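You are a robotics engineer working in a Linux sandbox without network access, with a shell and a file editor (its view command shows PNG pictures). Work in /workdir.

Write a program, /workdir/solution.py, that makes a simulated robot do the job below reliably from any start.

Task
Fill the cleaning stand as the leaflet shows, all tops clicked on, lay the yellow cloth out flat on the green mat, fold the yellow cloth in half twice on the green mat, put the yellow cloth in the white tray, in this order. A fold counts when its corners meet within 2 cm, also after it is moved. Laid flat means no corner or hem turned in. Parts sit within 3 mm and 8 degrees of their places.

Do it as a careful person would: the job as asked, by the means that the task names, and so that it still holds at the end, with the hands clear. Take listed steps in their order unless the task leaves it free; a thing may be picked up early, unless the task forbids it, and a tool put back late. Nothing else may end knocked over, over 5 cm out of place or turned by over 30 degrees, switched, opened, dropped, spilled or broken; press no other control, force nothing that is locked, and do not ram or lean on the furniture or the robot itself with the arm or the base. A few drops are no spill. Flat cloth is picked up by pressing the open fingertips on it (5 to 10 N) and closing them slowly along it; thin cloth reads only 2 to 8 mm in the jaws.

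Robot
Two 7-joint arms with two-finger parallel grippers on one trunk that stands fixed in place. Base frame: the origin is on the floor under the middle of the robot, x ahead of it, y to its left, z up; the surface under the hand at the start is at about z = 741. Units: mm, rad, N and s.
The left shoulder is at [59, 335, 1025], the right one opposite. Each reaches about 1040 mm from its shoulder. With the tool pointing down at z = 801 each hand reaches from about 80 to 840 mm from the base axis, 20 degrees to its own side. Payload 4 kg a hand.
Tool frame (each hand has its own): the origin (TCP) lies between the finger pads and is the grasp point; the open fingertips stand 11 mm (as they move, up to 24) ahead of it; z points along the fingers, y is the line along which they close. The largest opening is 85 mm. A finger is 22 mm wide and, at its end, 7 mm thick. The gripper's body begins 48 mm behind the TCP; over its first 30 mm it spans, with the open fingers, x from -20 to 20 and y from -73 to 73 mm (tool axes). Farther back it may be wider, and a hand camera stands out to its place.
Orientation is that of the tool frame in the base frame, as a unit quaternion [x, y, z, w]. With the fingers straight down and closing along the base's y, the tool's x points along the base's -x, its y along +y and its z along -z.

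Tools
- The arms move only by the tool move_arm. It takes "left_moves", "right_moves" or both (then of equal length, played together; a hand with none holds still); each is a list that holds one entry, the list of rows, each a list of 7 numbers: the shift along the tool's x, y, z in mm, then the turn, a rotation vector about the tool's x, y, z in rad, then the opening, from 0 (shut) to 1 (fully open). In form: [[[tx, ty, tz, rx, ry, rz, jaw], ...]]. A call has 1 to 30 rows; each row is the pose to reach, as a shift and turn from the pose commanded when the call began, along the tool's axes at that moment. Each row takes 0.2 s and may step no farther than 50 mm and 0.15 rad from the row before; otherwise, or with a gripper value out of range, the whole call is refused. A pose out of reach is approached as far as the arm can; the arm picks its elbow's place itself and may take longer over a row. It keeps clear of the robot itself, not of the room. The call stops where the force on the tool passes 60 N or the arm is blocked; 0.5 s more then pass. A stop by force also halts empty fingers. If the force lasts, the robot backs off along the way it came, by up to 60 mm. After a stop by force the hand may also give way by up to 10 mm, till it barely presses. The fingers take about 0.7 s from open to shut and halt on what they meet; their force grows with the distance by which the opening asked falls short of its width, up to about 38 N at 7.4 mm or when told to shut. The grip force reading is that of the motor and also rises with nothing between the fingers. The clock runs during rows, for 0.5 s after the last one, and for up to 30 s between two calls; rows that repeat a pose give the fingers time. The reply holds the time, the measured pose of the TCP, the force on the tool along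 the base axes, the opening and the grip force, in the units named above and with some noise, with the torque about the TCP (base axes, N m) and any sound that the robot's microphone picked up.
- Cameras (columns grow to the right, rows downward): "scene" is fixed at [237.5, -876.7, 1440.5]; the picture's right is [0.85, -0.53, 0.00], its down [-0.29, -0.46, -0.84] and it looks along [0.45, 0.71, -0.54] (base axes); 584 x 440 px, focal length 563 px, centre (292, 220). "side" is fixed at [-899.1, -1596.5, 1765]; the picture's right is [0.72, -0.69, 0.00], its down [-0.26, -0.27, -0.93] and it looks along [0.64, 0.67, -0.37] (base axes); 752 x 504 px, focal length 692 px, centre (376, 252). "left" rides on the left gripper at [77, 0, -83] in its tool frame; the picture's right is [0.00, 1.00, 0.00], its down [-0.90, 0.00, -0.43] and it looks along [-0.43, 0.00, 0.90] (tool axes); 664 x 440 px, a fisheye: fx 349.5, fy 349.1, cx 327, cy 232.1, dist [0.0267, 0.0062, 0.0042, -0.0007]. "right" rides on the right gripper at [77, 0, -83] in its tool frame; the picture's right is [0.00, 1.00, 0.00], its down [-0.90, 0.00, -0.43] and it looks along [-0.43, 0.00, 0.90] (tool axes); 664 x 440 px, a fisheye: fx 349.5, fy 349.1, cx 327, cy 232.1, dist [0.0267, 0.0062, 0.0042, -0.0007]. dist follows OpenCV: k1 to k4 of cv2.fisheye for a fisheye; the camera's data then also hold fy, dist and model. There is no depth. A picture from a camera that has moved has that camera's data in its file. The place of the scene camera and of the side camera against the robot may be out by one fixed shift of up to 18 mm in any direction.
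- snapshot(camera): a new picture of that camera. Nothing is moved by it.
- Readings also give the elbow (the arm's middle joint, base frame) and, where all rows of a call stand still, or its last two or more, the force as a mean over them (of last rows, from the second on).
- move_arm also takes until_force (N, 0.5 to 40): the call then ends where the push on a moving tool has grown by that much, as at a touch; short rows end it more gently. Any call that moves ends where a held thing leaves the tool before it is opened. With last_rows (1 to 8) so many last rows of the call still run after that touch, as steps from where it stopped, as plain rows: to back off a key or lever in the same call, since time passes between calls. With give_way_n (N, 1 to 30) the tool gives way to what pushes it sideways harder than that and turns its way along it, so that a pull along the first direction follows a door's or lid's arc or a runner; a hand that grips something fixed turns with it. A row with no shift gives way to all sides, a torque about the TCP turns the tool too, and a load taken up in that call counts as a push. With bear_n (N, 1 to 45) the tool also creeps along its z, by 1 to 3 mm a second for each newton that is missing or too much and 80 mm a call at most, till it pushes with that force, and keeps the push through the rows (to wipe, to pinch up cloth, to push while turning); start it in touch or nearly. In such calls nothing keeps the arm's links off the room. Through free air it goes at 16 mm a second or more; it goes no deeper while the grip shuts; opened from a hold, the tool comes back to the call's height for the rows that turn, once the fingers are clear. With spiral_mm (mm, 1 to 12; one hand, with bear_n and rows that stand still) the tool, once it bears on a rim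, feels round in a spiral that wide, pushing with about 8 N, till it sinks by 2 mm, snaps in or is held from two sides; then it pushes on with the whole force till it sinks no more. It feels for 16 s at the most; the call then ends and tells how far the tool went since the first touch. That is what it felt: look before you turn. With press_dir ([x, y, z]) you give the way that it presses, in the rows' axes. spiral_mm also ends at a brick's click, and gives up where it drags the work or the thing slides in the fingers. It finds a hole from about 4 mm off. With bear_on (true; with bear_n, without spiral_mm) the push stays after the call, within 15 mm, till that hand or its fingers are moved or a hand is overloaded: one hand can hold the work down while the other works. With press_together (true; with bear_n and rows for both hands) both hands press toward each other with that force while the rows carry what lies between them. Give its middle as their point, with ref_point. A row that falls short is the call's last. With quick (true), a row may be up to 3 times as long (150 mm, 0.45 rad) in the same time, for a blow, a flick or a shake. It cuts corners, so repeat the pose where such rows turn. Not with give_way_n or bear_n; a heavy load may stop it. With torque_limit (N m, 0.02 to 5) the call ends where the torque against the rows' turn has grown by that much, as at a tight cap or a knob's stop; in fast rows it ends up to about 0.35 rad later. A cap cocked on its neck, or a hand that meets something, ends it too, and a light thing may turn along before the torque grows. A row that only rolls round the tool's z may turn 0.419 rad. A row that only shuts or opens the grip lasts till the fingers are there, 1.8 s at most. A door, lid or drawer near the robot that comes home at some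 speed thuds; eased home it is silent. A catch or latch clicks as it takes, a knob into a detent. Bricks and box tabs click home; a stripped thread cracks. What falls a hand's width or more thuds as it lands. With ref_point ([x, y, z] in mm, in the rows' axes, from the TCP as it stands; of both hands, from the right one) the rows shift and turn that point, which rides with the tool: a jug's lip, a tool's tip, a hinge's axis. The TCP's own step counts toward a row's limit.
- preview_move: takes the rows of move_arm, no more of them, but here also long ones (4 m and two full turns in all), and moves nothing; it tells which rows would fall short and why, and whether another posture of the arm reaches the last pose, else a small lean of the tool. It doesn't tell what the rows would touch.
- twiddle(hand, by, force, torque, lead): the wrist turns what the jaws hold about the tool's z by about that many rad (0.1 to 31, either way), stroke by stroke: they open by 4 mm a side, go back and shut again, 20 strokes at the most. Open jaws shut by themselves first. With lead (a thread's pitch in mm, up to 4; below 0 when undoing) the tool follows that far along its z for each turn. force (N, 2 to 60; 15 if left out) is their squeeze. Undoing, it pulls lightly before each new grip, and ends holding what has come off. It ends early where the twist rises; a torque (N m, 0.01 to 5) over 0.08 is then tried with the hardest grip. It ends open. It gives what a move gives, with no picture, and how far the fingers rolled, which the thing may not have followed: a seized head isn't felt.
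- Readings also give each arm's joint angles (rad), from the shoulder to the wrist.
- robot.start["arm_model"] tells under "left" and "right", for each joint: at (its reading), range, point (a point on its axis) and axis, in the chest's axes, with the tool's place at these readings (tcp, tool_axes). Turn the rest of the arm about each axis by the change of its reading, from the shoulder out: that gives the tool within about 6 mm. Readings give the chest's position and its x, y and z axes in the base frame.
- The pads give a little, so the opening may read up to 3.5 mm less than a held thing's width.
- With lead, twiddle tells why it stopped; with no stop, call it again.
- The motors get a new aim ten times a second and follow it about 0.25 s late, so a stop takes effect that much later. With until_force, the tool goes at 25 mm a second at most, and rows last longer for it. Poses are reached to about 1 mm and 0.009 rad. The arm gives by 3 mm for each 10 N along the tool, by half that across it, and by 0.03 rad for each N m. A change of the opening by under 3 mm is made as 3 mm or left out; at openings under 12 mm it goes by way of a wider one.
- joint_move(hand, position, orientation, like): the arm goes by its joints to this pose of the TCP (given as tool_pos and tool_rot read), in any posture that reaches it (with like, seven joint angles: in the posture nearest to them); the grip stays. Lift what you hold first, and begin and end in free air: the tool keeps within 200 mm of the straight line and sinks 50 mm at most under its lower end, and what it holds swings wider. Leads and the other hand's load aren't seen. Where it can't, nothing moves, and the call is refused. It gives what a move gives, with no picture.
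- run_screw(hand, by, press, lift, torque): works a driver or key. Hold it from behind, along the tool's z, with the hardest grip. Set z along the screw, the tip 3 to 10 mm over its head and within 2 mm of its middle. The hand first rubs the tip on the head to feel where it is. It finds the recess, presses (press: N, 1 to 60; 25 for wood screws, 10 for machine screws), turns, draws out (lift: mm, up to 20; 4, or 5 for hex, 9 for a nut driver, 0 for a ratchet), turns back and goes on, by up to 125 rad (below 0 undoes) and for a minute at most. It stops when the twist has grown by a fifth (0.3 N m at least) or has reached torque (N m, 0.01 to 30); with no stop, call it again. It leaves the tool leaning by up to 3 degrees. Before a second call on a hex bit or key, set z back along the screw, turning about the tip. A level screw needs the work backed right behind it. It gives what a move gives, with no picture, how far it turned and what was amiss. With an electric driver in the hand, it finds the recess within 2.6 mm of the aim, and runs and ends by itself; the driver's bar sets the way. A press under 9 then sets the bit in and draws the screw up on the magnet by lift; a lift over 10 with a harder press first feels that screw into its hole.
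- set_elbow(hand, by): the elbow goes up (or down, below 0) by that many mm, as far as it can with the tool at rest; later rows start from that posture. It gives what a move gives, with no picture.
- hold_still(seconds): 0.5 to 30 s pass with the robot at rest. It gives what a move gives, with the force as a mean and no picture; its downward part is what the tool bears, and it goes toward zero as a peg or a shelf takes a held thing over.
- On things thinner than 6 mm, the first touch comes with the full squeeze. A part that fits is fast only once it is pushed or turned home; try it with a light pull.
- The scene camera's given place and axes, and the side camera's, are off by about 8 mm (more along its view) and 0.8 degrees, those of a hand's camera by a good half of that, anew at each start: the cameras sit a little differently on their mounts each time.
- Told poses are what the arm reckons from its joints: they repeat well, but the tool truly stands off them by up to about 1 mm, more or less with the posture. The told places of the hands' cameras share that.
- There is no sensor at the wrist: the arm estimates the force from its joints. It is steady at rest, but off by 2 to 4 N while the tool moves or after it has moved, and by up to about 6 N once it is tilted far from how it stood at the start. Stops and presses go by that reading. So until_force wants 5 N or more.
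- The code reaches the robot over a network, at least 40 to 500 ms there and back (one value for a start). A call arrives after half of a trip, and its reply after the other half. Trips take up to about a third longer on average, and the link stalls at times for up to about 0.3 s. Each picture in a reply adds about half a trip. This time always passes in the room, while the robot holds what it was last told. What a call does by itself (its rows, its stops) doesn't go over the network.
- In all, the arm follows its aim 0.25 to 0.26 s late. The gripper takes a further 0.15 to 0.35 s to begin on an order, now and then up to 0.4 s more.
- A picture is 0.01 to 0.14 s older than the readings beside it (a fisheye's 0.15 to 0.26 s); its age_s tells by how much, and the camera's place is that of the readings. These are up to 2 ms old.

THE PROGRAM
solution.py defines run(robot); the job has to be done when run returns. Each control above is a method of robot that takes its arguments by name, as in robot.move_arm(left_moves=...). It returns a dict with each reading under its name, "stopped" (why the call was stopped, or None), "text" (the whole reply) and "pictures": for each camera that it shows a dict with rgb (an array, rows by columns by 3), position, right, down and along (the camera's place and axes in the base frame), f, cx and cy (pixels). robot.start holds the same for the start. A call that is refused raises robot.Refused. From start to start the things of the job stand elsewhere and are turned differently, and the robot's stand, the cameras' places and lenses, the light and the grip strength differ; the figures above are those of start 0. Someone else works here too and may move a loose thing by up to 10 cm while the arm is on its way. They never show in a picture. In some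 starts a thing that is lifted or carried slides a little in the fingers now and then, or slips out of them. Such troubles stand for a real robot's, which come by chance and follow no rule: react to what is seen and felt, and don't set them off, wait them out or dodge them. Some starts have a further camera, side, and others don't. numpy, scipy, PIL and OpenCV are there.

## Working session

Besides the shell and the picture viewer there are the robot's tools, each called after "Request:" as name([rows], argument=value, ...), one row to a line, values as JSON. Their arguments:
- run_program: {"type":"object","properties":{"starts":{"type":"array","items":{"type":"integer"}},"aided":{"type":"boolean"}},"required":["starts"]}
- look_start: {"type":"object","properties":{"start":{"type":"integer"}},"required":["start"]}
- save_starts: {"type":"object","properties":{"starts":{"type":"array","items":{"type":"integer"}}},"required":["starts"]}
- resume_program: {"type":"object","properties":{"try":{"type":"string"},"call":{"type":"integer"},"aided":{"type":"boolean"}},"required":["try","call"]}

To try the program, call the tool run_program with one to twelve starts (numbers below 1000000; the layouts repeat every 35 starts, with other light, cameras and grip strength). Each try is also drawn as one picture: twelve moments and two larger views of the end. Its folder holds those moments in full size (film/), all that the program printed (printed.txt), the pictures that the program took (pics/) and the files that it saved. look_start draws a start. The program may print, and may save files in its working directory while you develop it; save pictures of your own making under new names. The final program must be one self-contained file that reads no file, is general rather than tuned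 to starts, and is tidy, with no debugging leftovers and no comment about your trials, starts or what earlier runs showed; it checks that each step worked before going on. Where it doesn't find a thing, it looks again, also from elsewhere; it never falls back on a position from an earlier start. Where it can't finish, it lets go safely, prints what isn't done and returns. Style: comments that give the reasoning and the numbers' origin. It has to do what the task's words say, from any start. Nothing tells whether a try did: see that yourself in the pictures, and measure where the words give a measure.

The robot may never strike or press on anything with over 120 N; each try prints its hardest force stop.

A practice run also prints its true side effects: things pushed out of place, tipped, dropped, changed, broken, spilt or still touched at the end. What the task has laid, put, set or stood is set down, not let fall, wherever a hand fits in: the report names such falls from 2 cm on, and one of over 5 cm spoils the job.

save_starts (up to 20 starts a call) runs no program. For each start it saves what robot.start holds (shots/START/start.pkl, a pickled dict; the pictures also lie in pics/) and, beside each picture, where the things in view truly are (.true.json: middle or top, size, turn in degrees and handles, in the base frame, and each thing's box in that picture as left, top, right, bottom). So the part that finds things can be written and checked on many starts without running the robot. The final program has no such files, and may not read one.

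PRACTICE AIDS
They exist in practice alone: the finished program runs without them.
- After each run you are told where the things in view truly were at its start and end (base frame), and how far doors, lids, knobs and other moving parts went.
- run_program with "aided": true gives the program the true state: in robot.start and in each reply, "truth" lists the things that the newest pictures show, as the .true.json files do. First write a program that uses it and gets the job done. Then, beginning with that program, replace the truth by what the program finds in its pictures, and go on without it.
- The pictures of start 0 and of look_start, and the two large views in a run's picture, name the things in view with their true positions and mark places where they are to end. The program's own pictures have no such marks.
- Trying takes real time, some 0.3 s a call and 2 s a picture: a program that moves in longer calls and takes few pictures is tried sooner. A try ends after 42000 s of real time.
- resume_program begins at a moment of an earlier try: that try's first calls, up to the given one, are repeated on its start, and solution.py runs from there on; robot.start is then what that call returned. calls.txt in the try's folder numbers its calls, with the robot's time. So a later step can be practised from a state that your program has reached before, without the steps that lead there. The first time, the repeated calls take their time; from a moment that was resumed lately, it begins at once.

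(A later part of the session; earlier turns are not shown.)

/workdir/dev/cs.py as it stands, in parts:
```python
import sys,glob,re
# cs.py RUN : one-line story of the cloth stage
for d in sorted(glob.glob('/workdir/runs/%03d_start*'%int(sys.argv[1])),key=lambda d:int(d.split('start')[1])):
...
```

Request:
run_program(starts=[1,6,7,8,14,16,20,21,22,23,25,29], aided=true)

```text
start 1: the program ran to its end; ended at 1773 s after 716 calls; force stops 0; side effects: none; picture: runs/054_start1/film.png
truly, at the start (base frame, mm): screen spray bottle middle [509.0, 422.0, 779.0], turned -73.0 degrees; dust blower bulb middle [516.0, 265.0, 776.0], turned -130.0 degrees; glue remover bottle middle [427.0, 496.0, 769.0], turned 167.0 degrees; swab tube middle [544.0, 377.0, 772.0], turned -44.0 degrees; lens brush middle [588.0, 294.0, 770.0], turned -103.0 degrees; spray cap middle [601.0, 369.0, 748.0], turned -54.0 degrees; blower nozzle middle [567.0, 494.0, 743.0], turned -120.0 degrees; dropper cap middle [430.0, 265.0, 744.0], turned -1.0 degrees; swab cap middle [408.0, 319.0, 744.0], turned 169.0 degrees; yellow cloth middle [592.0, -299.0, 753.0], its own corners [[651.0, -238.0, 746.0], [662.0, -316.0, 737.0], [543.0, -359.0, 736.0], [497.0, -226.0, 736.0]], 28% lying open; green mat top [636.0, 48.0, 737.0], turned -83.0 degrees; tray top [946.0, -234.0, 739.0], turned -58.0 degrees; cleaning stand middle [668.0, 384.0, 750.0], turned -83.0 degrees; leaflet middle [935.0, 308.0, 868.0], turned -81.0 degrees
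truly, at the end (base frame, mm): screen spray bottle middle [658.0, 460.0, 787.0], turned -71.0 degrees; dust blower bulb middle [665.0, 406.0, 784.0], turned -138.0 degrees; glue remover bottle middle [670.0, 360.0, 777.0], turned 168.0 degrees; swab tube middle [675.0, 325.0, 780.0], turned -45.0 degrees; lens brush middle [678.0, 295.0, 778.0], turned -103.0 degrees; spray cap middle [658.0, 460.0, 822.0], turned -131.0 degrees; blower nozzle middle [665.0, 406.0, 837.0], turned -98.0 degrees; dropper cap middle [670.0, 360.0, 806.0], turned 81.0 degrees; swab cap middle [675.0, 325.0, 812.0], turned 171.0 degrees; yellow cloth middle [601.0, 45.0, 739.0], its own corners [[438.0, 176.0, 738.0], [471.0, -118.0, 742.0], [764.0, -83.0, 739.0], [726.0, 196.0, 747.0]], 98% lying open; green mat top [636.0, 48.0, 737.0], turned -83.0 degrees; tray top [946.0, -234.0, 739.0], turned -58.0 degrees; teal mailer left front ear middle [554.0, -661.0, 737.0], turned to -0.0 degrees (shut 90.0, open 0.0); teal mailer left inner wall middle [644.0, -567.0, 737.0], turned to 0.0 degrees (shut 90.0, open 0.0); teal mailer left wall top middle [648.0, -604.0, 737.0], turned to 0.0 degrees (shut 90.0, open 0.0); teal mailer left outer wall middle [652.0, -642.0, 737.0], turned to 0.0 degrees (shut 90.0, open 0.0)
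truly, parts that move: teal mailer left front ear turns from 90 (shut) to 0 (open) degrees: -0 at the start, -0 to -0 on the way, -0 at the end; teal mailer left inner wall turns from 90 (shut) to 0 (open) degrees: 0 at the start, 0 to 0 on the way, 0 at the end; teal mailer left wall top turns from 90 (shut) to 0 (open) degrees: 0 at the start, 0 to 0 on the way, 0 at the end; teal mailer left outer wall turns from 90 (shut) to 0 (open) degrees: 0 at the start, 0 to 0 on the way, 0 at the end; teal mailer left back ear turns from 90 (shut) to 0 (open) degrees: 0 at the start, 0 to 0 on the way, 0 at the end
real 3201 s; Not done: spread, fold and put away the yellow cloth. Reason: dev time limit.

start 6: the program ran to its end; ended at 1792 s after 748 calls; force stops 0; side effects: none; picture: runs/054_start6/film.png
truly, at the start (base frame, mm): screen spray bottle middle [504.0, 434.0, 793.0], turned 89.0 degrees; dust blower bulb middle [366.0, 471.0, 789.0], turned 40.0 degrees; glue remover bottle middle [538.0, 341.0, 782.0], turned -165.0 degrees; swab tube middle [519.0, 384.0, 785.0], turned 31.0 degrees; lens brush middle [431.0, 240.0, 783.0], turned -79.0 degrees; spray cap middle [427.0, 297.0, 761.0], turned -102.0 degrees; blower nozzle middle [362.0, 274.0, 756.0], turned 88.0 degrees; dropper cap middle [523.0, 284.0, 757.0], turned -70.0 degrees; swab cap middle [436.0, 351.0, 757.0], turned -8.0 degrees; yellow cloth middle [480.0, -315.0, 766.0], its own corners [[561.0, -291.0, 758.0], [533.0, -370.0, 750.0], [409.0, -331.0, 749.0], [401.0, -211.0, 749.0]], 31% lying open; green mat top [581.0, 25.0, 750.0], turned -85.0 degrees; tray top [737.0, -344.0, 752.0], turned -87.0 degrees; cleaning stand middle [625.0, 359.0, 763.0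], turned -85.0 degrees; white tray middle [737.0, -344.0, 761.0], turned -87.0 degrees
truly, at the end (base frame, mm): screen spray bottle middle [618.0, 435.0, 800.0], turned 88.0 degrees; dust blower bulb middle [622.0, 382.0, 797.0], turned 48.0 degrees; glue remover bottle middle [626.0, 335.0, 790.0], turned -165.0 degrees; swab tube middle [629.0, 299.0, 793.0], turned 30.0 degrees; lens brush middle [632.0, 270.0, 791.0], turned -79.0 degrees; spray cap middle [618.0, 435.0, 836.0], turned -101.0 degrees; blower nozzle middle [622.0, 382.0, 851.0], turned 63.0 degrees; dropper cap middle [626.0, 335.0, 819.0], turned 65.0 degrees; swab cap middle [629.0, 299.0, 826.0], turned -9.0 degrees; yellow cloth middle [536.0, -72.0, 771.0], its own corners [[511.0, -155.0, 751.0], [480.0, -108.0, 751.0], [583.0, 10.0, 751.0], [508.0, -132.0, 755.0]], 20% lying open; green mat top [581.0, 25.0, 750.0], turned -85.0 degrees; tray top [737.0, -344.0, 752.0], turned -87.0 degrees; teal mailer left inner wall middle [566.0, -590.0, 750.0], turned to 0.0 degrees (shut 90.0, open 0.0); teal mailer left front ear middle [474.0, -681.0, 750.0], turned to -0.0 degrees (shut 90.0, open 0.0); teal mailer left wall top middle [569.0, -628.0, 750.0], turned to 0.0 degrees (shut 90.0, open 0.0); teal mailer left outer wall middle [572.0, -665.0, 750.0], turned to 0.0 degrees (shut 90.0, open 0.0)
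truly, parts that move: teal mailer left inner wall turns from 90 (shut) to 0 (open) degrees: 0 at the start, 0 to 0 on the way, 0 at the end; teal mailer left front ear turns from 90 (shut) to 0 (open) degrees: -0 at the start, -0 to -0 on the way, -0 at the end; teal mailer left wall top turns from 90 (shut) to 0 (open) degrees: 0 at the start, 0 to 0 on the way, 0 at the end; teal mailer left outer wall turns from 90 (shut) to 0 (open) degrees: 0 at the start, 0 to 0 on the way, 0 at the end; teal mailer left back ear turns from 90 (shut) to 0 (open) degrees: 0 at the start, 0 to 0 on the way, 0 at the end
real 3187 s; Not done: spread, fold and put away the yellow cloth. Reason: dev time limit.

start 7: the program ran to its end; ended at 1813 s after 794 calls; force stops 0; side effects: none; picture: runs/054_start7/film.png
truly, at the start (base frame, mm): screen spray bottle middle [621.0, 372.0, 776.0], turned 163.0 degrees; dust blower bulb middle [626.0, 457.0, 773.0], turned -68.0 degrees; glue remover bottle middle [438.0, 259.0, 766.0], turned 92.0 degrees; swab tube middle [626.0, 198.0, 769.0], turned 97.0 degrees; lens brush middle [630.0, 293.0, 767.0], turned -87.0 degrees; spray cap middle [587.0, 253.0, 745.0], turned -49.0 degrees; blower nozzle middle [473.0, 438.0, 740.0], turned -145.0 degrees; dropper cap middle [521.0, 296.0, 741.0], turned 121.0 degrees; swab cap middle [487.0, 380.0, 741.0], turned -73.0 degrees; yellow cloth middle [491.0, -365.0, 751.0], its own corners [[575.0, -359.0, 737.0], [523.0, -422.0, 733.0], [425.0, -369.0, 733.0], [451.0, -248.0, 734.0]], 29% lying open; green mat top [610.0, -22.0, 734.0], turned -96.0 degrees; tray top [738.0, -401.0, 736.0], turned -107.0 degrees; cleaning stand middle [715.0, 299.0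, 747.0], turned -96.0 degrees
truly, at the end (base frame, mm): screen spray bottle middle [721.0, 375.0, 784.0], turned 162.0 degrees; dust blower bulb middle [716.0, 322.0, 781.0], turned -69.0 degrees; glue remover bottle middle [712.0, 275.0, 774.0], turned 93.0 degrees; swab tube middle [709.0, 240.0, 777.0], turned 96.0 degrees; lens brush middle [705.0, 210.0, 775.0], turned -87.0 degrees; spray cap middle [721.0, 375.0, 819.0], turned -49.0 degrees; blower nozzle middle [716.0, 322.0, 834.0], turned 51.0 degrees; dropper cap middle [712.0, 275.0, 803.0], turned -123.0 degrees; swab cap middle [709.0, 240.0, 809.0], turned -74.0 degrees; yellow cloth middle [574.0, -18.0, 736.0], its own corners [[708.0, -180.0, 736.0], [738.0, 110.0, 739.0], [445.0, 144.0, 735.0], [415.0, -145.0, 735.0]], 98% lying open; green mat top [610.0, -22.0, 734.0], turned -96.0 degrees; tray top [738.0, -401.0, 736.0], turned -107.0 degrees; teal mailer left inner wall middle [481.0, -624.0, 734.0], turned to 0.0 degrees (shut 90.0, open 0.0); teal mailer left wall top middle [477.0, -661.0, 734.0], turned to 0.0 degrees (shut 90.0, open 0.0); teal mailer left front ear middle [373.0, -696.0, 734.0], turned to -0.0 degrees (shut 90.0, open 0.0); teal mailer left outer wall middle [473.0, -698.0, 734.0], turned to 0.0 degrees (shut 90.0, open 0.0)
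truly, parts that move: teal mailer left inner wall turns from 90 (shut) to 0 (open) degrees: 0 at the start, 0 to 0 on the way, 0 at the end; teal mailer left wall top turns from 90 (shut) to 0 (open) degrees: 0 at the start, 0 to 0 on the way, 0 at the end; teal mailer left front ear turns from 90 (shut) to 0 (open) degrees: -0 at the start, -0 to -0 on the way, -0 at the end; teal mailer left outer wall turns from 90 (shut) to 0 (open) degrees: 0 at the start, 0 to 0 on the way, 0 at the end; teal mailer left back ear turns from 90 (shut) to 0 (open) degrees: 0 at the start, 0 to 0 on the way, 0 at the end
real 3713 s; Not done: spread, fold and put away the yellow cloth. Reason: dev time limit.

start 8: the program ran to its end; ended at 1933 s after 840 calls; force stops 0; side effects: none; picture: runs/054_start8/film.png
truly, at the start (base frame, mm): screen spray bottle middle [467.0, 432.0, 784.0], turned -62.0 degrees; dust blower bulb middle [555.0, 476.0, 781.0], turned -126.0 degrees; glue remover bottle middle [453.0, 381.0, 774.0], turned -95.0 degrees; swab tube middle [534.0, 419.0, 777.0], turned 174.0 degrees; lens brush middle [518.0, 337.0, 775.0], turned -111.0 degrees; spray cap middle [632.0, 564.0, 753.0], turned 165.0 degrees; blower nozzle middle [403.0, 457.0, 748.0], turned 156.0 degrees; dropper cap middle [428.0, 506.0, 749.0], turned -87.0 degrees; swab cap middle [401.0, 329.0, 749.0], turned 140.0 degrees; yellow cloth middle [404.0, -278.0, 758.0], its own corners [[491.0, -264.0, 749.0], [449.0, -336.0, 741.0], [324.0, -280.0, 741.0], [343.0, -167.0, 741.0]], 31% lying open; green mat top [584.0, 97.0, 742.0], turned -96.0 degrees; tray top [845.0, -238.0, 744.0], turned -84.0 degrees; cleaning stand middle [690.0, 417.0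, 755.0], turned -96.0 degrees
truly, at the end (base frame, mm): screen spray bottle middle [698.0, 495.0, 792.0], turned -87.0 degrees; dust blower bulb middle [693.0, 440.0, 789.0], turned -122.0 degrees; glue remover bottle middle [687.0, 393.0, 782.0], turned -94.0 degrees; swab tube middle [684.0, 358.0, 785.0], turned 173.0 degrees; lens brush middle [680.0, 328.0, 783.0], turned -112.0 degrees; spray cap middle [698.0, 495.0, 827.0], turned 164.0 degrees; blower nozzle middle [693.0, 440.0, 842.0], turned 68.0 degrees; dropper cap middle [687.0, 393.0, 811.0], turned -115.0 degrees; swab cap middle [684.0, 358.0, 817.0], turned 129.0 degrees; yellow cloth middle [555.0, 113.0, 745.0], its own corners [[435.0, 283.0, 747.0], [394.0, -1.0, 754.0], [680.0, -53.0, 750.0], [690.0, 226.0, 753.0]], 95% lying open; green mat top [584.0, 97.0, 742.0], turned -96.0 degrees; tray top [845.0, -238.0, 744.0], turned -84.0 degrees; teal mailer left inner wall middle [452.0, -504.0, 742.0], turned to 0.0 degrees (shut 90.0, open 0.0); teal mailer left wall top middle [448.0, -541.0, 742.0], turned to 0.0 degrees (shut 90.0, open 0.0); teal mailer left outer wall middle [443.0, -578.0, 742.0], turned to 0.0 degrees (shut 90.0, open 0.0); teal mailer left front ear middle [343.0, -575.0, 742.0], turned to -0.0 degrees (shut 90.0, open 0.0)
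truly, parts that move: teal mailer left inner wall turns from 90 (shut) to 0 (open) degrees: 0 at the start, 0 to 0 on the way, 0 at the end; teal mailer left wall top turns from 90 (shut) to 0 (open) degrees: 0 at the start, 0 to 0 on the way, 0 at the end; teal mailer left outer wall turns from 90 (shut) to 0 (open) degrees: 0 at the start, 0 to 0 on the way, 0 at the end; teal mailer left front ear turns from 90 (shut) to 0 (open) degrees: -0 at the start, -0 to -0 on the way, -0 at the end; teal mailer front wall turns from 90 (shut) to 0 (open) degrees: 0 at the start, 0 to 0 on the way, 0 at the end; teal mailer left lid wing turns from 90 (shut) to 0 (open) degrees: 0 at the start, 0 to 0 on the way, 0 at the end; teal mailer left back ear turns from 90 (shut) to 0 (open) degrees: 0 at the start, 0 to 0 on the way, 0 at the end
real 3377 s; Not done: spread, fold and put away the yellow cloth. Reason: dev time limit.

start 14: the program ran to its end; ended at 1858 s after 787 calls; force stops 0; side effects: none; picture: runs/054_start14/film.png
truly, at the start (base frame, mm): screen spray bottle middle [520.0, 434.0, 785.0], turned -106.0 degrees; dust blower bulb middle [482.0, 291.0, 782.0], turned 106.0 degrees; glue remover bottle middle [515.0, 374.0, 775.0], turned -64.0 degrees; swab tube middle [385.0, 281.0, 778.0], turned 9.0 degrees; lens brush middle [569.0, 314.0, 776.0], turned -76.0 degrees; spray cap middle [402.0, 366.0, 754.0], turned 95.0 degrees; blower nozzle middle [454.0, 438.0, 749.0], turned -30.0 degrees; dropper cap middle [365.0, 503.0, 750.0], turned 97.0 degrees; swab cap middle [508.0, 482.0, 750.0], turned 86.0 degrees; yellow cloth middle [518.0, -348.0, 759.0], its own corners [[597.0, -316.0, 742.0], [571.0, -398.0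, 743.0], [443.0, -370.0, 742.0], [438.0, -243.0, 742.0]], 31% lying open; green mat top [575.0, 53.0, 743.0], turned -89.0 degrees; tray top [740.0, -292.0, 745.0], turned -66.0 degrees; cleaning stand middle [642.0, 383.0, 756.0], turned -89.0 degrees
truly, at the end (base frame, mm): screen spray bottle middle [640.0, 458.0, 793.0], turned -106.0 degrees; dust blower bulb middle [642.0, 405.0, 790.0], turned 105.0 degrees; glue remover bottle middle [642.0, 356.0, 783.0], turned -62.0 degrees; swab tube middle [642.0, 322.0, 786.0], turned 8.0 degrees; lens brush middle [642.0, 292.0, 784.0], turned -42.0 degrees; spray cap middle [640.0, 458.0, 828.0], turned 96.0 degrees; blower nozzle middle [643.0, 405.0, 844.0], turned -120.0 degrees; dropper cap middle [642.0, 356.0, 812.0], turned 71.0 degrees; swab cap middle [642.0, 322.0, 818.0], turned 86.0 degrees; yellow cloth middle [550.0, 47.0, 745.0], its own corners [[693.0, 198.0, 744.0], [698.0, -97.0, 746.0], [407.0, -104.0, 744.0], [398.0, 189.0, 744.0]], 99% lying open; green mat top [575.0, 53.0, 743.0], turned -89.0 degrees; tray top [740.0, -292.0, 745.0], turned -66.0 degrees; teal mailer left inner wall middle [516.0, -560.0, 743.0], turned to 0.0 degrees (shut 90.0, open 0.0); teal mailer left wall top middle [516.0, -597.0, 743.0], turned to 0.0 degrees (shut 90.0, open 0.0); teal mailer left front ear middle [417.0, -644.0, 743.0], turned to -0.0 degrees (shut 90.0, open 0.0); teal mailer left outer wall middle [517.0, -635.0, 743.0], turned to 0.0 degrees (shut 90.0, open 0.0)
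truly, parts that move: teal mailer left inner wall turns from 90 (shut) to 0 (open) degrees: 0 at the start, 0 to 0 on the way, 0 at the end; teal mailer left wall top turns from 90 (shut) to 0 (open) degrees: 0 at the start, 0 to 0 on the way, 0 at the end; teal mailer left front ear turns from 90 (shut) to 0 (open) degrees: -0 at the start, -0 to -0 on the way, -0 at the end; teal mailer left outer wall turns from 90 (shut) to 0 (open) degrees: 0 at the start, 0 to 0 on the way, 0 at the end; teal mailer left back ear turns from 90 (shut) to 0 (open) degrees: 0 at the start, 0 to 0 on the way, 0 at the end
real 3679 s; Not done: spread, fold and put away the yellow cloth. Reason: dev time limit.

start 16: the program ran to its end; ended at 1869 s after 731 calls; force stops 0; side effects: none; picture: runs/054_start16/film.png
truly, at the start (base frame, mm): screen spray bottle middle [553.0, 445.0, 777.0], turned 29.0 degrees; dust blower bulb middle [448.0, 469.0, 773.0], turned 64.0 degrees; glue remover bottle middle [603.0, 408.0, 767.0], turned -96.0 degrees; swab tube middle [390.0, 225.0, 770.0], turned -92.0 degrees; lens brush middle [570.0, 310.0, 767.0], turned -112.0 degrees; spray cap middle [445.0, 276.0, 746.0], turned 32.0 degrees; blower nozzle middle [538.0, 260.0, 741.0], turned -20.0 degrees; dropper cap middle [742.0, 242.0, 742.0], turned -138.0 degrees; swab cap middle [403.0, 362.0, 742.0], turned 117.0 degrees; yellow cloth middle [429.0, -352.0, 751.0], its own corners [[512.0, -316.0, 734.0], [479.0, -395.0, 734.0], [354.0, -368.0, 734.0], [386.0, -252.0, 734.0]], 28% lying open; green mat top [584.0, -15.0, 735.0], turned -94.0 degrees; tray top [691.0, -402.0, 737.0], turned -85.0 degrees; cleaning stand middle [675.0, 309.0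, 748.0], turned -94.0 degrees; white tray middle [691.0, -402.0, 745.0], turned -85.0 degrees
truly, at the end (base frame, mm): screen spray bottle middle [679.0, 385.0, 785.0], turned 31.0 degrees; dust blower bulb middle [676.0, 332.0, 781.0], turned 62.0 degrees; glue remover bottle middle [674.0, 284.0, 775.0], turned -121.0 degrees; swab tube middle [670.0, 249.0, 778.0], turned -93.0 degrees; lens brush middle [669.0, 220.0, 775.0], turned -112.0 degrees; spray cap middle [679.0, 385.0, 820.0], turned 34.0 degrees; blower nozzle middle [677.0, 332.0, 835.0], turned -131.0 degrees; dropper cap middle [674.0, 284.0, 804.0], turned -160.0 degrees; swab cap middle [670.0, 249.0, 810.0], turned 118.0 degrees; yellow cloth middle [550.0, -15.0, 737.0], its own corners [[392.0, -154.0, 736.0], [412.0, 139.0, 736.0], [708.0, 121.0, 736.0], [687.0, -171.0, 736.0]], 100% lying open; green mat top [584.0, -15.0, 735.0], turned -94.0 degrees; tray top [691.0, -402.0, 737.0], turned -85.0 degrees; teal mailer left inner wall middle [481.0, -622.0, 734.0], turned to 0.0 degrees (shut 90.0, open 0.0); teal mailer left wall top middle [479.0, -659.0, 734.0], turned to 0.0 degrees (shut 90.0, open 0.0); teal mailer left front ear middle [376.0, -698.0, 734.0], turned to -0.0 degrees (shut 90.0, open 0.0); teal mailer left outer wall middle [476.0, -697.0, 734.0], turned to 0.0 degrees (shut 90.0, open 0.0)
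truly, parts that move: teal mailer left inner wall turns from 90 (shut) to 0 (open) degrees: 0 at the start, 0 to 0 on the way, 0 at the end; teal mailer left wall top turns from 90 (shut) to 0 (open) degrees: 0 at the start, 0 to 0 on the way, 0 at the end; teal mailer left front ear turns from 90 (shut) to 0 (open) degrees: -0 at the start, -0 to -0 on the way, -0 at the end; teal mailer left outer wall turns from 90 (shut) to 0 (open) degrees: 0 at the start, 0 to 0 on the way, 0 at the end; teal mailer left back ear turns from 90 (shut) to 0 (open) degrees: 0 at the start, 0 to 0 on the way, 0 at the end
real 3697 s; Not done: spread, fold and put away the yellow cloth. Reason: dev time limit.

start 20: the program ran to its end; ended at 1276 s after 520 calls; force stops 0; side effects: none; picture: runs/054_start20/film.png
truly, at the start (base frame, mm): screen spray bottle middle [500.0, 509.0, 794.0], turned -129.0 degrees; dust blower bulb middle [534.0, 426.0, 790.0], turned -68.0 degrees; glue remover bottle middle [507.0, 265.0, 784.0], turned 81.0 degrees; swab tube middle [652.0, 338.0, 787.0], turned 142.0 degrees; lens brush middle [465.0, 306.0, 784.0], turned -90.0 degrees; spray cap middle [469.0, 364.0, 763.0], turned -177.0 degrees; blower nozzle middle [567.0, 351.0, 758.0], turned -96.0 degrees; dropper cap middle [569.0, 290.0, 759.0], turned -157.0 degrees; swab cap middle [620.0, 265.0, 759.0], turned -45.0 degrees; yellow cloth middle [497.0, -358.0, 768.0], its own corners [[570.0, -305.0, 751.0], [576.0, -395.0, 752.0], [434.0, -411.0, 751.0], [391.0, -269.0, 751.0]], 33% lying open; green mat top [620.0, 23.0, 752.0], turned -97.0 degrees; tray top [820.0, -329.0, 754.0], turned -90.0 degrees
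truly, at the end (base frame, mm): screen spray bottle middle [737.0, 418.0, 802.0], turned -128.0 degrees; dust blower bulb middle [730.0, 365.0, 798.0], turned -72.0 degrees; glue remover bottle middle [726.0, 317.0, 792.0], turned 81.0 degrees; swab tube middle [722.0, 283.0, 795.0], turned 141.0 degrees; lens brush middle [717.0, 253.0, 792.0], turned -90.0 degrees; spray cap middle [737.0, 418.0, 837.0], turned -175.0 degrees; blower nozzle middle [730.0, 365.0, 852.0], turned -115.0 degrees; dropper cap middle [726.0, 317.0, 821.0], turned 57.0 degrees; swab cap middle [722.0, 283.0, 827.0], turned -47.0 degrees; yellow cloth middle [805.0, -327.0, 758.0], its own corners [[738.0, -243.0, 757.0], [739.0, -266.0, 759.0], [745.0, -273.0, 769.0], [734.0, -245.0, 755.0]], 27% lying open; green mat top [620.0, 23.0, 752.0], turned -97.0 degrees; tray top [820.0, -329.0, 754.0], turned -90.0 degrees; teal mailer left inner wall middle [486.0, -577.0, 751.0], turned to 0.0 degrees (shut 90.0, open 0.0); teal mailer left wall top middle [482.0, -614.0, 751.0], turned to 0.0 degrees (shut 90.0, open 0.0); teal mailer left front ear middle [377.0, -648.0, 751.0], turned to -0.0 degrees (shut 90.0, open 0.0); teal mailer left outer wall middle [477.0, -652.0, 751.0], turned to 0.0 degrees (shut 90.0, open 0.0)
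truly, parts that move: teal mailer left inner wall turns from 90 (shut) to 0 (open) degrees: 0 at the start, 0 to 0 on the way, 0 at the end; teal mailer left wall top turns from 90 (shut) to 0 (open) degrees: 0 at the start, 0 to 0 on the way, 0 at the end; teal mailer left front ear turns from 90 (shut) to 0 (open) degrees: -0 at the start, -0 to -0 on the way, -0 at the end; teal mailer left outer wall turns from 90 (shut) to 0 (open) degrees: 0 at the start, 0 to 0 on the way, 0 at the end; teal mailer left back ear turns from 90 (shut) to 0 (open) degrees: 0 at the start, 0 to 0 on the way, 0 at the end; teal mailer left lid wing turns from 90 (shut) to 0 (open) degrees: 0 at the start, 0 to 0 on the way, 0 at the end
real 1997 s; Done.

start 21: the program ran to its end; ended at 1903 s after 852 calls; force stops 0; side effects: none; picture: runs/054_start21/film.png
truly, at the start (base frame, mm): screen spray bottle middle [461.0, 386.0, 780.0], turned 101.0 degrees; dust blower bulb middle [523.0, 490.0, 776.0], turned 164.0 degrees; glue remover bottle middle [591.0, 421.0, 770.0], turned 45.0 degrees; swab tube middle [518.0, 307.0, 773.0], turned 104.0 degrees; lens brush middle [576.0, 303.0, 770.0], turned -112.0 degrees; spray cap middle [649.0, 426.0, 749.0], turned -5.0 degrees; blower nozzle middle [498.0, 236.0, 744.0], turned 173.0 degrees; dropper cap middle [665.0, 497.0, 744.0], turned 150.0 degrees; swab cap middle [645.0, 314.0, 745.0], turned -93.0 degrees; yellow cloth middle [652.0, -413.0, 755.0], its own corners [[720.0, -364.0, 736.0], [729.0, -444.0, 736.0], [590.0, -456.0, 736.0], [637.0, -325.0, 755.0]], 23% lying open; green mat top [687.0, 9.0, 738.0], turned -86.0 degrees; tray top [897.0, -335.0, 740.0], turned -100.0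 degrees; cleaning stand middle [734.0, 343.0, 751.0], turned -86.0 degrees
truly, at the end (base frame, mm): screen spray bottle middle [727.0, 418.0, 788.0], turned 101.0 degrees; dust blower bulb middle [732.0, 364.0, 784.0], turned 163.0 degrees; glue remover bottle middle [735.0, 316.0, 778.0], turned 43.0 degrees; swab tube middle [737.0, 282.0, 781.0], turned 70.0 degrees; lens brush middle [740.0, 252.0, 778.0], turned -112.0 degrees; spray cap middle [727.0, 418.0, 823.0], turned -8.0 degrees; blower nozzle middle [732.0, 364.0, 838.0], turned -100.0 degrees; dropper cap middle [735.0, 316.0, 806.0], turned 51.0 degrees; swab cap middle [737.0, 282.0, 813.0], turned -81.0 degrees; yellow cloth middle [628.0, -104.0, 753.0], its own corners [[494.0, -84.0, 738.0], [583.0, -110.0, 744.0], [653.0, -70.0, 738.0], [582.0, -112.0, 755.0]], 21% lying open; green mat top [687.0, 9.0, 738.0], turned -86.0 degrees; tray top [897.0, -335.0, 740.0], turned -100.0 degrees; teal mailer left front ear middle [571.0, -696.0, 737.0], turned to -0.0 degrees (shut 90.0, open 0.0); teal mailer left inner wall middle [665.0, -606.0, 737.0], turned to 0.0 degrees (shut 90.0, open 0.0); teal mailer left wall top middle [668.0, -643.0, 737.0], turned to 0.0 degrees (shut 90.0, open 0.0)
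truly, parts that move: teal mailer left front ear turns from 90 (shut) to 0 (open) degrees: -0 at the start, -0 to -0 on the way, -0 at the end; teal mailer left inner wall turns from 90 (shut) to 0 (open) degrees: 0 at the start, 0 to 0 on the way, 0 at the end; teal mailer left wall top turns from 90 (shut) to 0 (open) degrees: 0 at the start, 0 to 0 on the way, 0 at the end; teal mailer left back ear turns from 90 (shut) to 0 (open) degrees: 0 at the start, 0 to 0 on the way, 0 at the end; teal mailer left outer wall turns from 90 (shut) to 0 (open) degrees: 0 at the start, 0 to 0 on the way, 0 at the end
real 4508 s; Not done: spread, fold and put away the yellow cloth. Reason: dev time limit.

start 22: the program ran to its end; ended at 1760 s after 755 calls; force stops 0; side effects: none; picture: runs/054_start22/film.png
truly, at the start (base frame, mm): screen spray bottle middle [530.0, 463.0, 793.0], turned 88.0 degrees; dust blower bulb middle [594.0, 286.0, 789.0], turned -100.0 degrees; glue remover bottle middle [441.0, 376.0, 783.0], turned -114.0 degrees; swab tube middle [511.0, 400.0, 786.0], turned 45.0 degrees; lens brush middle [543.0, 290.0, 783.0], turned -67.0 degrees; spray cap middle [469.0, 304.0, 762.0], turned 125.0 degrees; blower nozzle middle [553.0, 387.0, 757.0], turned -88.0 degrees; dropper cap middle [532.0, 247.0, 757.0], turned 102.0 degrees; swab cap middle [610.0, 394.0, 758.0], turned 116.0 degrees; yellow cloth middle [542.0, -362.0, 765.0], its own corners [[624.0, -334.0, 768.0], [602.0, -415.0, 750.0], [459.0, -407.0, 749.0], [451.0, -262.0, 749.0]], 34% lying open; green mat top [625.0, -23.0, 751.0], turned -91.0 degrees; tray top [887.0, -361.0, 753.0], turned -116.0 degrees; cleaning stand middle [702.0, 306.0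, 764.0], turned -91.0 degrees
truly, at the end (base frame, mm): screen spray bottle middle [704.0, 382.0, 801.0], turned 89.0 degrees; dust blower bulb middle [702.0, 329.0, 797.0], turned -136.0 degrees; glue remover bottle middle [700.0, 281.0, 791.0], turned -111.0 degrees; swab tube middle [700.0, 246.0, 794.0], turned 46.0 degrees; lens brush middle [700.0, 216.0, 791.0], turned -67.0 degrees; spray cap middle [704.0, 382.0, 836.0], turned 126.0 degrees; blower nozzle middle [702.0, 329.0, 851.0], turned -124.0 degrees; dropper cap middle [700.0, 281.0, 819.0], turned -112.0 degrees; swab cap middle [700.0, 246.0, 826.0], turned 93.0 degrees; yellow cloth middle [560.0, -57.0, 755.0], its own corners [[621.0, 22.0, 753.0], [621.0, 23.0, 751.0], [644.0, -15.0, 755.0], [648.0, -16.0, 754.0]], 28% lying open; green mat top [625.0, -23.0, 751.0], turned -91.0 degrees; tray top [887.0, -361.0, 753.0], turned -116.0 degrees; teal mailer left inner wall middle [548.0, -633.0, 750.0], turned to 0.0 degrees (shut 90.0, open 0.0); teal mailer left wall top middle [547.0, -670.0, 750.0], turned to 0.0 degrees (shut 90.0, open 0.0); teal mailer left front ear middle [446.0, -714.0, 750.0], turned to -0.0 degrees (shut 90.0, open 0.0); teal mailer left outer wall middle [546.0, -708.0, 750.0], turned to 0.0 degrees (shut 90.0, open 0.0)
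truly, parts that move: teal mailer left inner wall turns from 90 (shut) to 0 (open) degrees: 0 at the start, 0 to 0 on the way, 0 at the end; teal mailer left wall top turns from 90 (shut) to 0 (open) degrees: 0 at the start, 0 to 0 on the way, 0 at the end; teal mailer left front ear turns from 90 (shut) to 0 (open) degrees: -0 at the start, -0 to -0 on the way, -0 at the end; teal mailer left outer wall turns from 90 (shut) to 0 (open) degrees: 0 at the start, 0 to 0 on the way, 0 at the end; teal mailer left back ear turns from 90 (shut) to 0 (open) degrees: 0 at the start, 0 to 0 on the way, 0 at the end
real 3356 s; Not done: spread, fold and put away the yellow cloth. Reason: dev time limit.

start 23: the program ran to its end; ended at 1784 s after 853 calls; force stops 0; side effects: none; picture: runs/054_start23/film.png
truly, at the start (base frame, mm): screen spray bottle middle [517.0, 191.0, 793.0], turned 61.0 degrees; dust blower bulb middle [480.0, 337.0, 790.0], turned 113.0 degrees; glue remover bottle middle [544.0, 317.0, 783.0], turned -52.0 degrees; swab tube middle [432.0, 444.0, 786.0], turned -113.0 degrees; lens brush middle [507.0, 243.0, 784.0], turned -63.0 degrees; spray cap middle [586.0, 366.0, 762.0], turned 15.0 degrees; blower nozzle middle [438.0, 237.0, 757.0], turned -33.0 degrees; dropper cap middle [483.0, 422.0, 758.0], turned 59.0 degrees; swab cap middle [534.0, 426.0, 758.0], turned 155.0 degrees; yellow cloth middle [443.0, -399.0, 768.0], its own corners [[528.0, -368.0, 750.0], [504.0, -449.0, 751.0], [367.0, -429.0, 750.0], [366.0, -291.0, 752.0]], 31% lying open; green mat top [589.0, -37.0, 751.0], turned -94.0 degrees; tray top [687.0, -427.0, 753.0], turned -80.0 degrees; cleaning stand middle [680.0, 288.0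, 764.0], turned -94.0 degrees
truly, at the end (base frame, mm): screen spray bottle middle [684.0, 362.0, 801.0], turned 61.0 degrees; dust blower bulb middle [682.0, 309.0, 798.0], turned 105.0 degrees; glue remover bottle middle [678.0, 262.0, 791.0], turned -53.0 degrees; swab tube middle [676.0, 227.0, 794.0], turned -115.0 degrees; lens brush middle [673.0, 197.0, 792.0], turned -63.0 degrees; spray cap middle [684.0, 362.0, 836.0], turned 12.0 degrees; blower nozzle middle [682.0, 309.0, 851.0], turned 64.0 degrees; dropper cap middle [678.0, 262.0, 820.0], turned 50.0 degrees; swab cap middle [676.0, 227.0, 826.0], turned 108.0 degrees; yellow cloth middle [508.0, -50.0, 756.0], its own corners [[559.0, 18.0, 761.0], [594.0, 12.0, 752.0], [595.0, 12.0, 754.0], [563.0, 23.0, 758.0]], 28% lying open; green mat top [589.0, -37.0, 751.0], turned -94.0 degrees; tray top [687.0, -427.0, 753.0], turned -80.0 degrees; teal mailer left inner wall middle [486.0, -644.0, 751.0], turned to 0.0 degrees (shut 90.0, open 0.0); teal mailer left wall top middle [483.0, -681.0, 751.0], turned to 0.0 degrees (shut 90.0, open 0.0); teal mailer left front ear middle [381.0, -720.0, 751.0], turned to -0.0 degrees (shut 90.0, open 0.0); teal mailer left outer wall middle [481.0, -719.0, 751.0], turned to 0.0 degrees (shut 90.0, open 0.0)
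truly, parts that move: teal mailer left inner wall turns from 90 (shut) to 0 (open) degrees: 0 at the start, 0 to 0 on the way, 0 at the end; teal mailer left wall top turns from 90 (shut) to 0 (open) degrees: 0 at the start, 0 to 0 on the way, 0 at the end; teal mailer left front ear turns from 90 (shut) to 0 (open) degrees: -0 at the start, -0 to -0 on the way, -0 at the end; teal mailer left outer wall turns from 90 (shut) to 0 (open) degrees: 0 at the start, 0 to 0 on the way, 0 at the end; teal mailer left back ear turns from 90 (shut) to 0 (open) degrees: 0 at the start, 0 to 0 on the way, 0 at the end
real 3338 s; Not done: spread, fold and put away the yellow cloth. Reason: dev time limit.

start 25: the program ran to its end; ended at 1790 s after 809 calls; force stops 0; side effects: none; picture: runs/054_start25/film.png
truly, at the start (base frame, mm): screen spray bottle middle [577.0, 452.0, 791.0], turned -69.0 degrees; dust blower bulb middle [643.0, 503.0, 787.0], turned 159.0 degrees; glue remover bottle middle [581.0, 504.0, 781.0], turned -66.0 degrees; swab tube middle [596.0, 287.0, 784.0], turned 99.0 degrees; lens brush middle [640.0, 390.0, 781.0], turned -78.0 degrees; spray cap middle [508.0, 492.0, 760.0], turned 171.0 degrees; blower nozzle middle [546.0, 401.0, 755.0], turned -166.0 degrees; dropper cap middle [543.0, 294.0, 755.0], turned 41.0 degrees; swab cap middle [674.0, 428.0, 756.0], turned -74.0 degrees; yellow cloth middle [638.0, -362.0, 766.0], its own corners [[722.0, -338.0, 748.0], [688.0, -415.0, 749.0], [544.0, -385.0, 754.0], [566.0, -260.0, 748.0]], 27% lying open; green mat top [699.0, 51.0, 749.0], turned -86.0 degrees; tray top [1023.0, -204.0, 751.0], turned -110.0 degrees; cleaning stand middle [746.0, 385.0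, 762.0], turned -86.0 degrees
truly, at the end (base frame, mm): screen spray bottle middle [740.0, 462.0, 799.0], turned -70.0 degrees; dust blower bulb middle [744.0, 408.0, 795.0], turned 123.0 degrees; glue remover bottle middle [747.0, 360.0, 789.0], turned -66.0 degrees; swab tube middle [749.0, 326.0, 792.0], turned 99.0 degrees; lens brush middle [751.0, 296.0, 789.0], turned -78.0 degrees; spray cap middle [740.0, 462.0, 834.0], turned 170.0 degrees; blower nozzle middle [744.0, 408.0, 849.0], turned -124.0 degrees; dropper cap middle [747.0, 360.0, 817.0], turned 65.0 degrees; swab cap middle [749.0, 326.0, 824.0], turned -143.0 degrees; yellow cloth middle [655.0, -94.0, 765.0], its own corners [[596.0, -3.0, 753.0], [614.0, -47.0, 772.0], [613.0, -61.0, 750.0], [619.0, -58.0, 782.0]], 26% lying open; green mat top [699.0, 51.0, 749.0], turned -86.0 degrees; tray top [1023.0, -204.0, 751.0], turned -110.0 degrees; teal mailer left front ear middle [586.0, -654.0, 748.0], turned to -0.0 degrees (shut 90.0, open 0.0); teal mailer left inner wall middle [679.0, -564.0, 748.0], turned to 0.0 degrees (shut 90.0, open 0.0); teal mailer left wall top middle [682.0, -601.0, 748.0], turned to 0.0 degrees (shut 90.0, open 0.0); teal mailer left outer wall middle [685.0, -639.0, 748.0], turned to 0.0 degrees (shut 90.0, open 0.0)
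truly, parts that move: teal mailer left front ear turns from 90 (shut) to 0 (open) degrees: -0 at the start, -0 to -0 on the way, -0 at the end; teal mailer left inner wall turns from 90 (shut) to 0 (open) degrees: 0 at the start, 0 to 0 on the way, 0 at the end; teal mailer left wall top turns from 90 (shut) to 0 (open) degrees: 0 at the start, 0 to 0 on the way, 0 at the end; teal mailer left outer wall turns from 90 (shut) to 0 (open) degrees: 0 at the start, 0 to 0 on the way, 0 at the end; teal mailer left back ear turns from 90 (shut) to 0 (open) degrees: 0 at the start, 0 to 0 on the way, 0 at the end
real 3706 s; Not done: spread, fold and put away the yellow cloth. Reason: dev time limit.

start 29: the program ran to its end; ended at 1839 s after 811 calls; force stops 0; side effects: none; picture: runs/054_start29/film.png
truly, at the start (base frame, mm): screen spray bottle middle [560.0, 422.0, 787.0], turned -122.0 degrees; dust blower bulb middle [367.0, 205.0, 784.0], turned 138.0 degrees; glue remover bottle middle [454.0, 434.0, 777.0], turned 0.0 degrees; swab tube middle [522.0, 200.0, 780.0], turned -94.0 degrees; lens brush middle [425.0, 263.0, 778.0], turned -134.0 degrees; spray cap middle [603.0, 248.0, 756.0], turned 43.0 degrees; blower nozzle middle [588.0, 331.0, 751.0], turned 163.0 degrees; dropper cap middle [470.0, 222.0, 752.0], turned 84.0 degrees; swab cap middle [470.0, 387.0, 752.0], turned -40.0 degrees; yellow cloth middle [444.0, -417.0, 760.0], its own corners [[529.0, -385.0, 744.0], [506.0, -467.0, 745.0], [374.0, -437.0, 744.0], [349.0, -326.0, 744.0]], 31% lying open; green mat top [570.0, -34.0, 745.0], turned -96.0 degrees; tray top [756.0, -412.0, 747.0], turned -107.0 degrees; cleaning stand middle [675.0, 287.0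, 758.0], turned -96.0 degrees; white tray middle [756.0, -412.0, 756.0], turned -107.0 degrees
truly, at the end (base frame, mm): screen spray bottle middle [683.0, 363.0, 795.0], turned -122.0 degrees; dust blower bulb middle [677.0, 310.0, 792.0], turned 131.0 degrees; glue remover bottle middle [673.0, 263.0, 785.0], turned 0.0 degrees; swab tube middle [668.0, 228.0, 788.0], turned -94.0 degrees; lens brush middle [665.0, 198.0, 786.0], turned -134.0 degrees; spray cap middle [683.0, 363.0, 830.0], turned -38.0 degrees; dropper cap middle [673.0, 263.0, 814.0], turned 54.0 degrees; yellow cloth middle [490.0, -156.0, 775.0], its own corners [[536.0, -137.0, 759.0], [545.0, -145.0, 746.0], [472.0, -145.0, 746.0], [453.0, -141.0, 752.0]], 17% lying open; green mat top [570.0, -34.0, 745.0], turned -96.0 degrees; tray top [756.0, -412.0, 747.0], turned -107.0 degrees; teal mailer left inner wall middle [440.0, -635.0, 745.0], turned to 0.0 degrees (shut 90.0, open 0.0); teal mailer left wall top middle [436.0, -672.0, 745.0], turned to 0.0 degrees (shut 90.0, open 0.0); teal mailer left outer wall middle [432.0, -710.0, 745.0], turned to 0.0 degrees (shut 90.0, open 0.0); teal mailer left front ear middle [332.0, -707.0, 745.0], turned to -0.0 degrees (shut 90.0, open 0.0); teal mailer left back ear middle [530.0, -729.0, 745.0], turned to 0.0 degrees (shut 90.0, open 0.0)
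truly, parts that move: teal mailer left inner wall turns from 90 (shut) to 0 (open) degrees: 0 at the start, 0 to 0 on the way, 0 at the end; teal mailer left wall top turns from 90 (shut) to 0 (open) degrees: 0 at the start, 0 to 0 on the way, 0 at the end; teal mailer left outer wall turns from 90 (shut) to 0 (open) degrees: 0 at the start, 0 to 0 on the way, 0 at the end; teal mailer left front ear turns from 90 (shut) to 0 (open) degrees: -0 at the start, -0 to -0 on the way, -0 at the end; teal mailer left back ear turns from 90 (shut) to 0 (open) degrees: 0 at the start, 0 to 0 on the way, 0 at the end
real 3386 s; Not done: spread, fold and put away the yellow cloth. Reason: dev time limit.
```

```bash
cd /workdir/dev; python3 cs.py 54 | sed 's/the cloth //g' | cut -c1-620
```

```text
1: stand(0 troubles) | .26#75 r2.3 l2.0 c311 .50#87 P2.3 .64#90 | .79#91 f1.2 P3.3/2.3 .79#97 | .99#98 FLAT P2.3/2.3 | .48#104 oh29/32 R(-3,1,0.97,0) F2.3/2.3 | .28#115 R(15,8,0.97,238) P2.0 l2.0 c286 .55#126 P2.3 .65#129 | .99#130 f-0.0 P2.3/2.6 .77#136 | 1.00#137 f-0.0 P2.3/2.3 .82#143 | 1.00#144 f-0.0 P2.3/2.6 .82#150 NOT:he yellow cloth. Reason: dev time limit.
6: stand(0 troubles) | .30#71 r0.8 l0.0 l0.0 l0.0 !(the fingers miss the hanging corner) | .31#100 r3.0 l1.9 c161 r1.9 c300 l1.9 c315 .42#124 P2.3 .72#127 | .98#128 f1.5 P7.6/6.5 .76#134 | 1.00#135 1.00#136 1.00#137 f-0.0 P3.0/8.0 .80#143 | 1.00#144 1.00#145 1.00#146 f-0.0 P3.0/8.0 .78#152 | 1.00#153 1.00#154 1.00#155 1.00#156 f-0.0 P3.0/8.4 .77#162 | .99#163 1.00#164 1.00#165 1.00#166 P1.9 !(dev time limit) NOT:he yellow cloth. Reason: dev time limit.
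7: stand(0 troubles) | .28#70 r2.4 l2.0 c306 .51#82 P2.7 .54#85 | .85#86 f1.4 P8.8/2.7 .83#92 | 1.01#93 FLAT P2.7/2.4 | .48#99 oh32/28 R(-4,2,0.97,0) F2.4/2.4 | .24#110 R(-10,12,0.94,531) r0.0 P2.4 l2.4 c249 r2.0 c299 l2.0 c333 .43#140 !(no second corner lies open) r2.0 c331 l2.0 c325 .48#154 P2.0 .73#157 | .94#158 f1.5 P2.4/2.4 .81#164 | 1.01#165 f1.6 P2.4/2.7 .74#171 | 1.01#172 f1.6 P2.7/2.4 .79#178 NOT:he yellow cloth. Reason: dev time limit.
8: stand(3 troubles) | .31#105 r0.0 P1.7 l1.9 c350 .53#118 P7.9 .66#121 | .92#122 .92#123 f1.2 P1.9/2.4 .79#129 | 1.01#130 FLAT P2.4/2.4 | .47#136 oh29/34 R(-6,3,0.96,0) F2.4/1.7 | .26#147 R(0.01,25,0.88,124) P4.3 l1.9 c312 .54#156 P1.9 !(commanded pose is now the measured one) !(a hand stays 211 mm short of its aim) | .27#158 r7.9 l1.9 c262 r1.9 c317 l1.9 c313 .43#181 P2.4 .71#184 NOT:he yellow cloth. Reason: dev time limit.
14: stand(0 troubles) | .31#72 r0.5 P1.9 l1.9 c320 .47#82 !(no second corner lies open) r2.4 c317 l1.9 c325 .46#99 P2.4 .75#102 | .94#103 f3.1 P2.9/2.4 | .81#109 f-0.3 P2.4/2.4 .76#115 | 1.01#116 1.00#117 FLAT P2.4/2.4 | .47#123 oh31/33 R(-12,3,0.97,0) F2.9/2.4 | .25#134 R(-3,11,0.94,872) r0.0 P3.6 l1.7 c285 r1.9 c263 l1.9 c327 .70#162 P1.9 .69#165 | .99#166 f1.5 P2.4/2.4 .85#172 | 1.01#173 1.01#174 f1.6 P7.7/2.4 .84#180 NOT:he yellow cloth. Reason: dev time limit.
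16: stand(0 troubles) | .27#72 r8.4 l1.9 c293 .48#83 !(no second corner lies open) r1.9 c300 l1.9 c310 .48#100 P1.9 .78#103 | .97#104 f1.5 P3.1/10.3 .81#110 | 1.01#111 FLAT P3.6/2.4 | .49#117 oh30/34 R(5,2,0.95,0) F2.4/2.4 | .26#128 R(4,9,0.96,379) P4.3 l1.9 c278 r1.9 c332 l1.9 c316 .42#157 P2.4 .69#160 | .92#161 f1.4 P2.4/2.4 .82#167 NOT:he yellow cloth. Reason: dev time limit.
20: stand(0 troubles) | .32#71 r0.0 P2.1 l2.1 c326 .53#83 P2.1 .51#86 | .77#87 f1.4 P2.3/2.3 .77#93 | 1.00#94 FLAT P2.3/2.3 | .47#100 oh32/31 R(-15,3,0.97,0) F2.9/1.6 | .27#111 R(10,12,0.94,27) E3.9 | .26#116 R(2,11,0.96,69) in-20 Done.
21: stand(1 troubles) | .23#82 r2.4 l2.4 c166 r3.2 c239 l2.4 c241 r2.8 c202 l2.0 c265 r2.0 c323 l2.0 c318 .41#140 P3.2 .71#143 | .91#144 f-0.1 P2.8/7.6 .79#150 | 1.00#151 FLAT P2.4/2.4 | .46#157 oh33/33 R(-11,2,0.96,0) F2.4/1.6 | .27#168 R(2,17,0.94,0) P2.8 l2.8 c247 r2.8 c226 l2.0 c234 r2.0 c332 l2.4 c314 .39#213 P4.0 .31#216 !(lies doubled) !(dev time limit) NOT:he yellow cloth. Reason: dev time limit.
22: stand(0 troubles) | .33#72 r0.0 P2.4 l3.6 c311 .43#82 !(no second corner lies open) r2.0 c318 l2.0 c331 .52#98 P2.0 .77#101 | .95#102 f1.5 P3.6/7.6 .81#108 | 1.01#109 FLAT P2.4/3.6 | .48#115 oh29/34 R(-9,3,0.97,0) F2.4/2.4 | .26#126 R(2,19,0.91,1368) r0.0 P2.4 l2.0 c243 r1.6 c277 l2.0 c320 .61#148 P2.4 .75#151 | .97#152 f1.5 P7.6/2.4 .81#158 | 1.01#159 FLAT P2.4/2.4 | .49#165 oh27/28 R(-2,3,0.97,0) F2.4/2.4 !( farther than a row can; nothing moved) NOT:he yellow cloth. Reason: dev time limit.
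23: stand(0 troubles) | .30#71 r0.0 P2.0 l2.0 c317 .49#81 P2.4 .73#84 | .96#85 f1.2 P7.1/2.4 .82#91 | 1.01#92 1.01#93 1.01#94 FLAT P2.4/2.4 | .48#100 oh29/32 R(-1,3,0.96,0) F2.4/2.0 | .29#111 R(18,7,0.96,141) P3.7 l3.7 c171 r0.0 r1.7 c272 l1.7 c321 .41#148 P2.4 .75#151 | .97#152 f1.5 P3.1/2.4 .82#158 | 1.01#159 1.01#160 1.01#161 1.01#162 FLAT P2.4/4.4 !(commanded pose is now the measured one) | .85#167 f3.1 P2.4/2.4 | .91#173 .91#174 f-0.0 P5.1/2.4 .82#180 | 1.00#181 1.00#182 1.00#183 FLAT P2.4/2.4 | .48#189 oh31/30 R(-1,3,0.95,0) F2.4/2.0 NOT:he yellow cloth. Reason: dev time limit.
25: stand(1 troubles) | .27#81 r2.3 l2.3 c292 .47#93 P1.7 .74#96 | 1.01#97 FLAT P2.3/2.3 | .48#103 oh28/31 R(-7,3,0.97,0) F2.9/2.3 !( farther than a row can; nothing moved) | .28#109 oh37/14 R(-127,11,0.93,1238) r0.0 P1.7 !(commanded pose is now the measured one) | .19#112 r3.5 l2.3 c193 r2.0 c312 l2.0 c325 .58#136 !(no second corner lies open) r2.0 c326 l2.0 c320 .42#151 !(no second corner lies open) r2.0 c323 l2.0 c319 .42#165 !(no second corner lies open) r2.0 c323 l2.0 c331 .41#180 !(no second corner lies open) !(stays tangled) | .43#181 r0.0 P2.9 l2.9 c214 !(dev time limit) NOT:he yellow cloth. Reason: dev t
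29: stand(0 troubles) | .30#73 r0.0 P2.0 l1.6 c301 .48#83 !(no second corner lies open) r2.0 c318 l2.0 c324 .52#99 P2.0 .76#102 | .95#103 f1.4 P2.9/2.3 .83#109 | 1.01#110 f1.6 P7.2/2.3 .84#116 | 1.00#117 FLAT P2.3/2.3 | .48#123 oh29/32 R(-5,2,0.97,0) F2.3/2.3 | .25#134 R(-0.9,11,0.94,844) r1.6 l2.0 c377 .49#145 P2.3 .74#148 | .94#149 f1.5 P7.9/2.3 .79#155 | 1.00#156 FLAT P2.3/2.3 | .48#162 oh30/34 R(-6,3,0.97,0) F3.2/2.0 | .26#173 R(4,10,0.96,324) P4.3 !(dev time limit) NOT:he yellow cloth. Reason: dev time limit.
```

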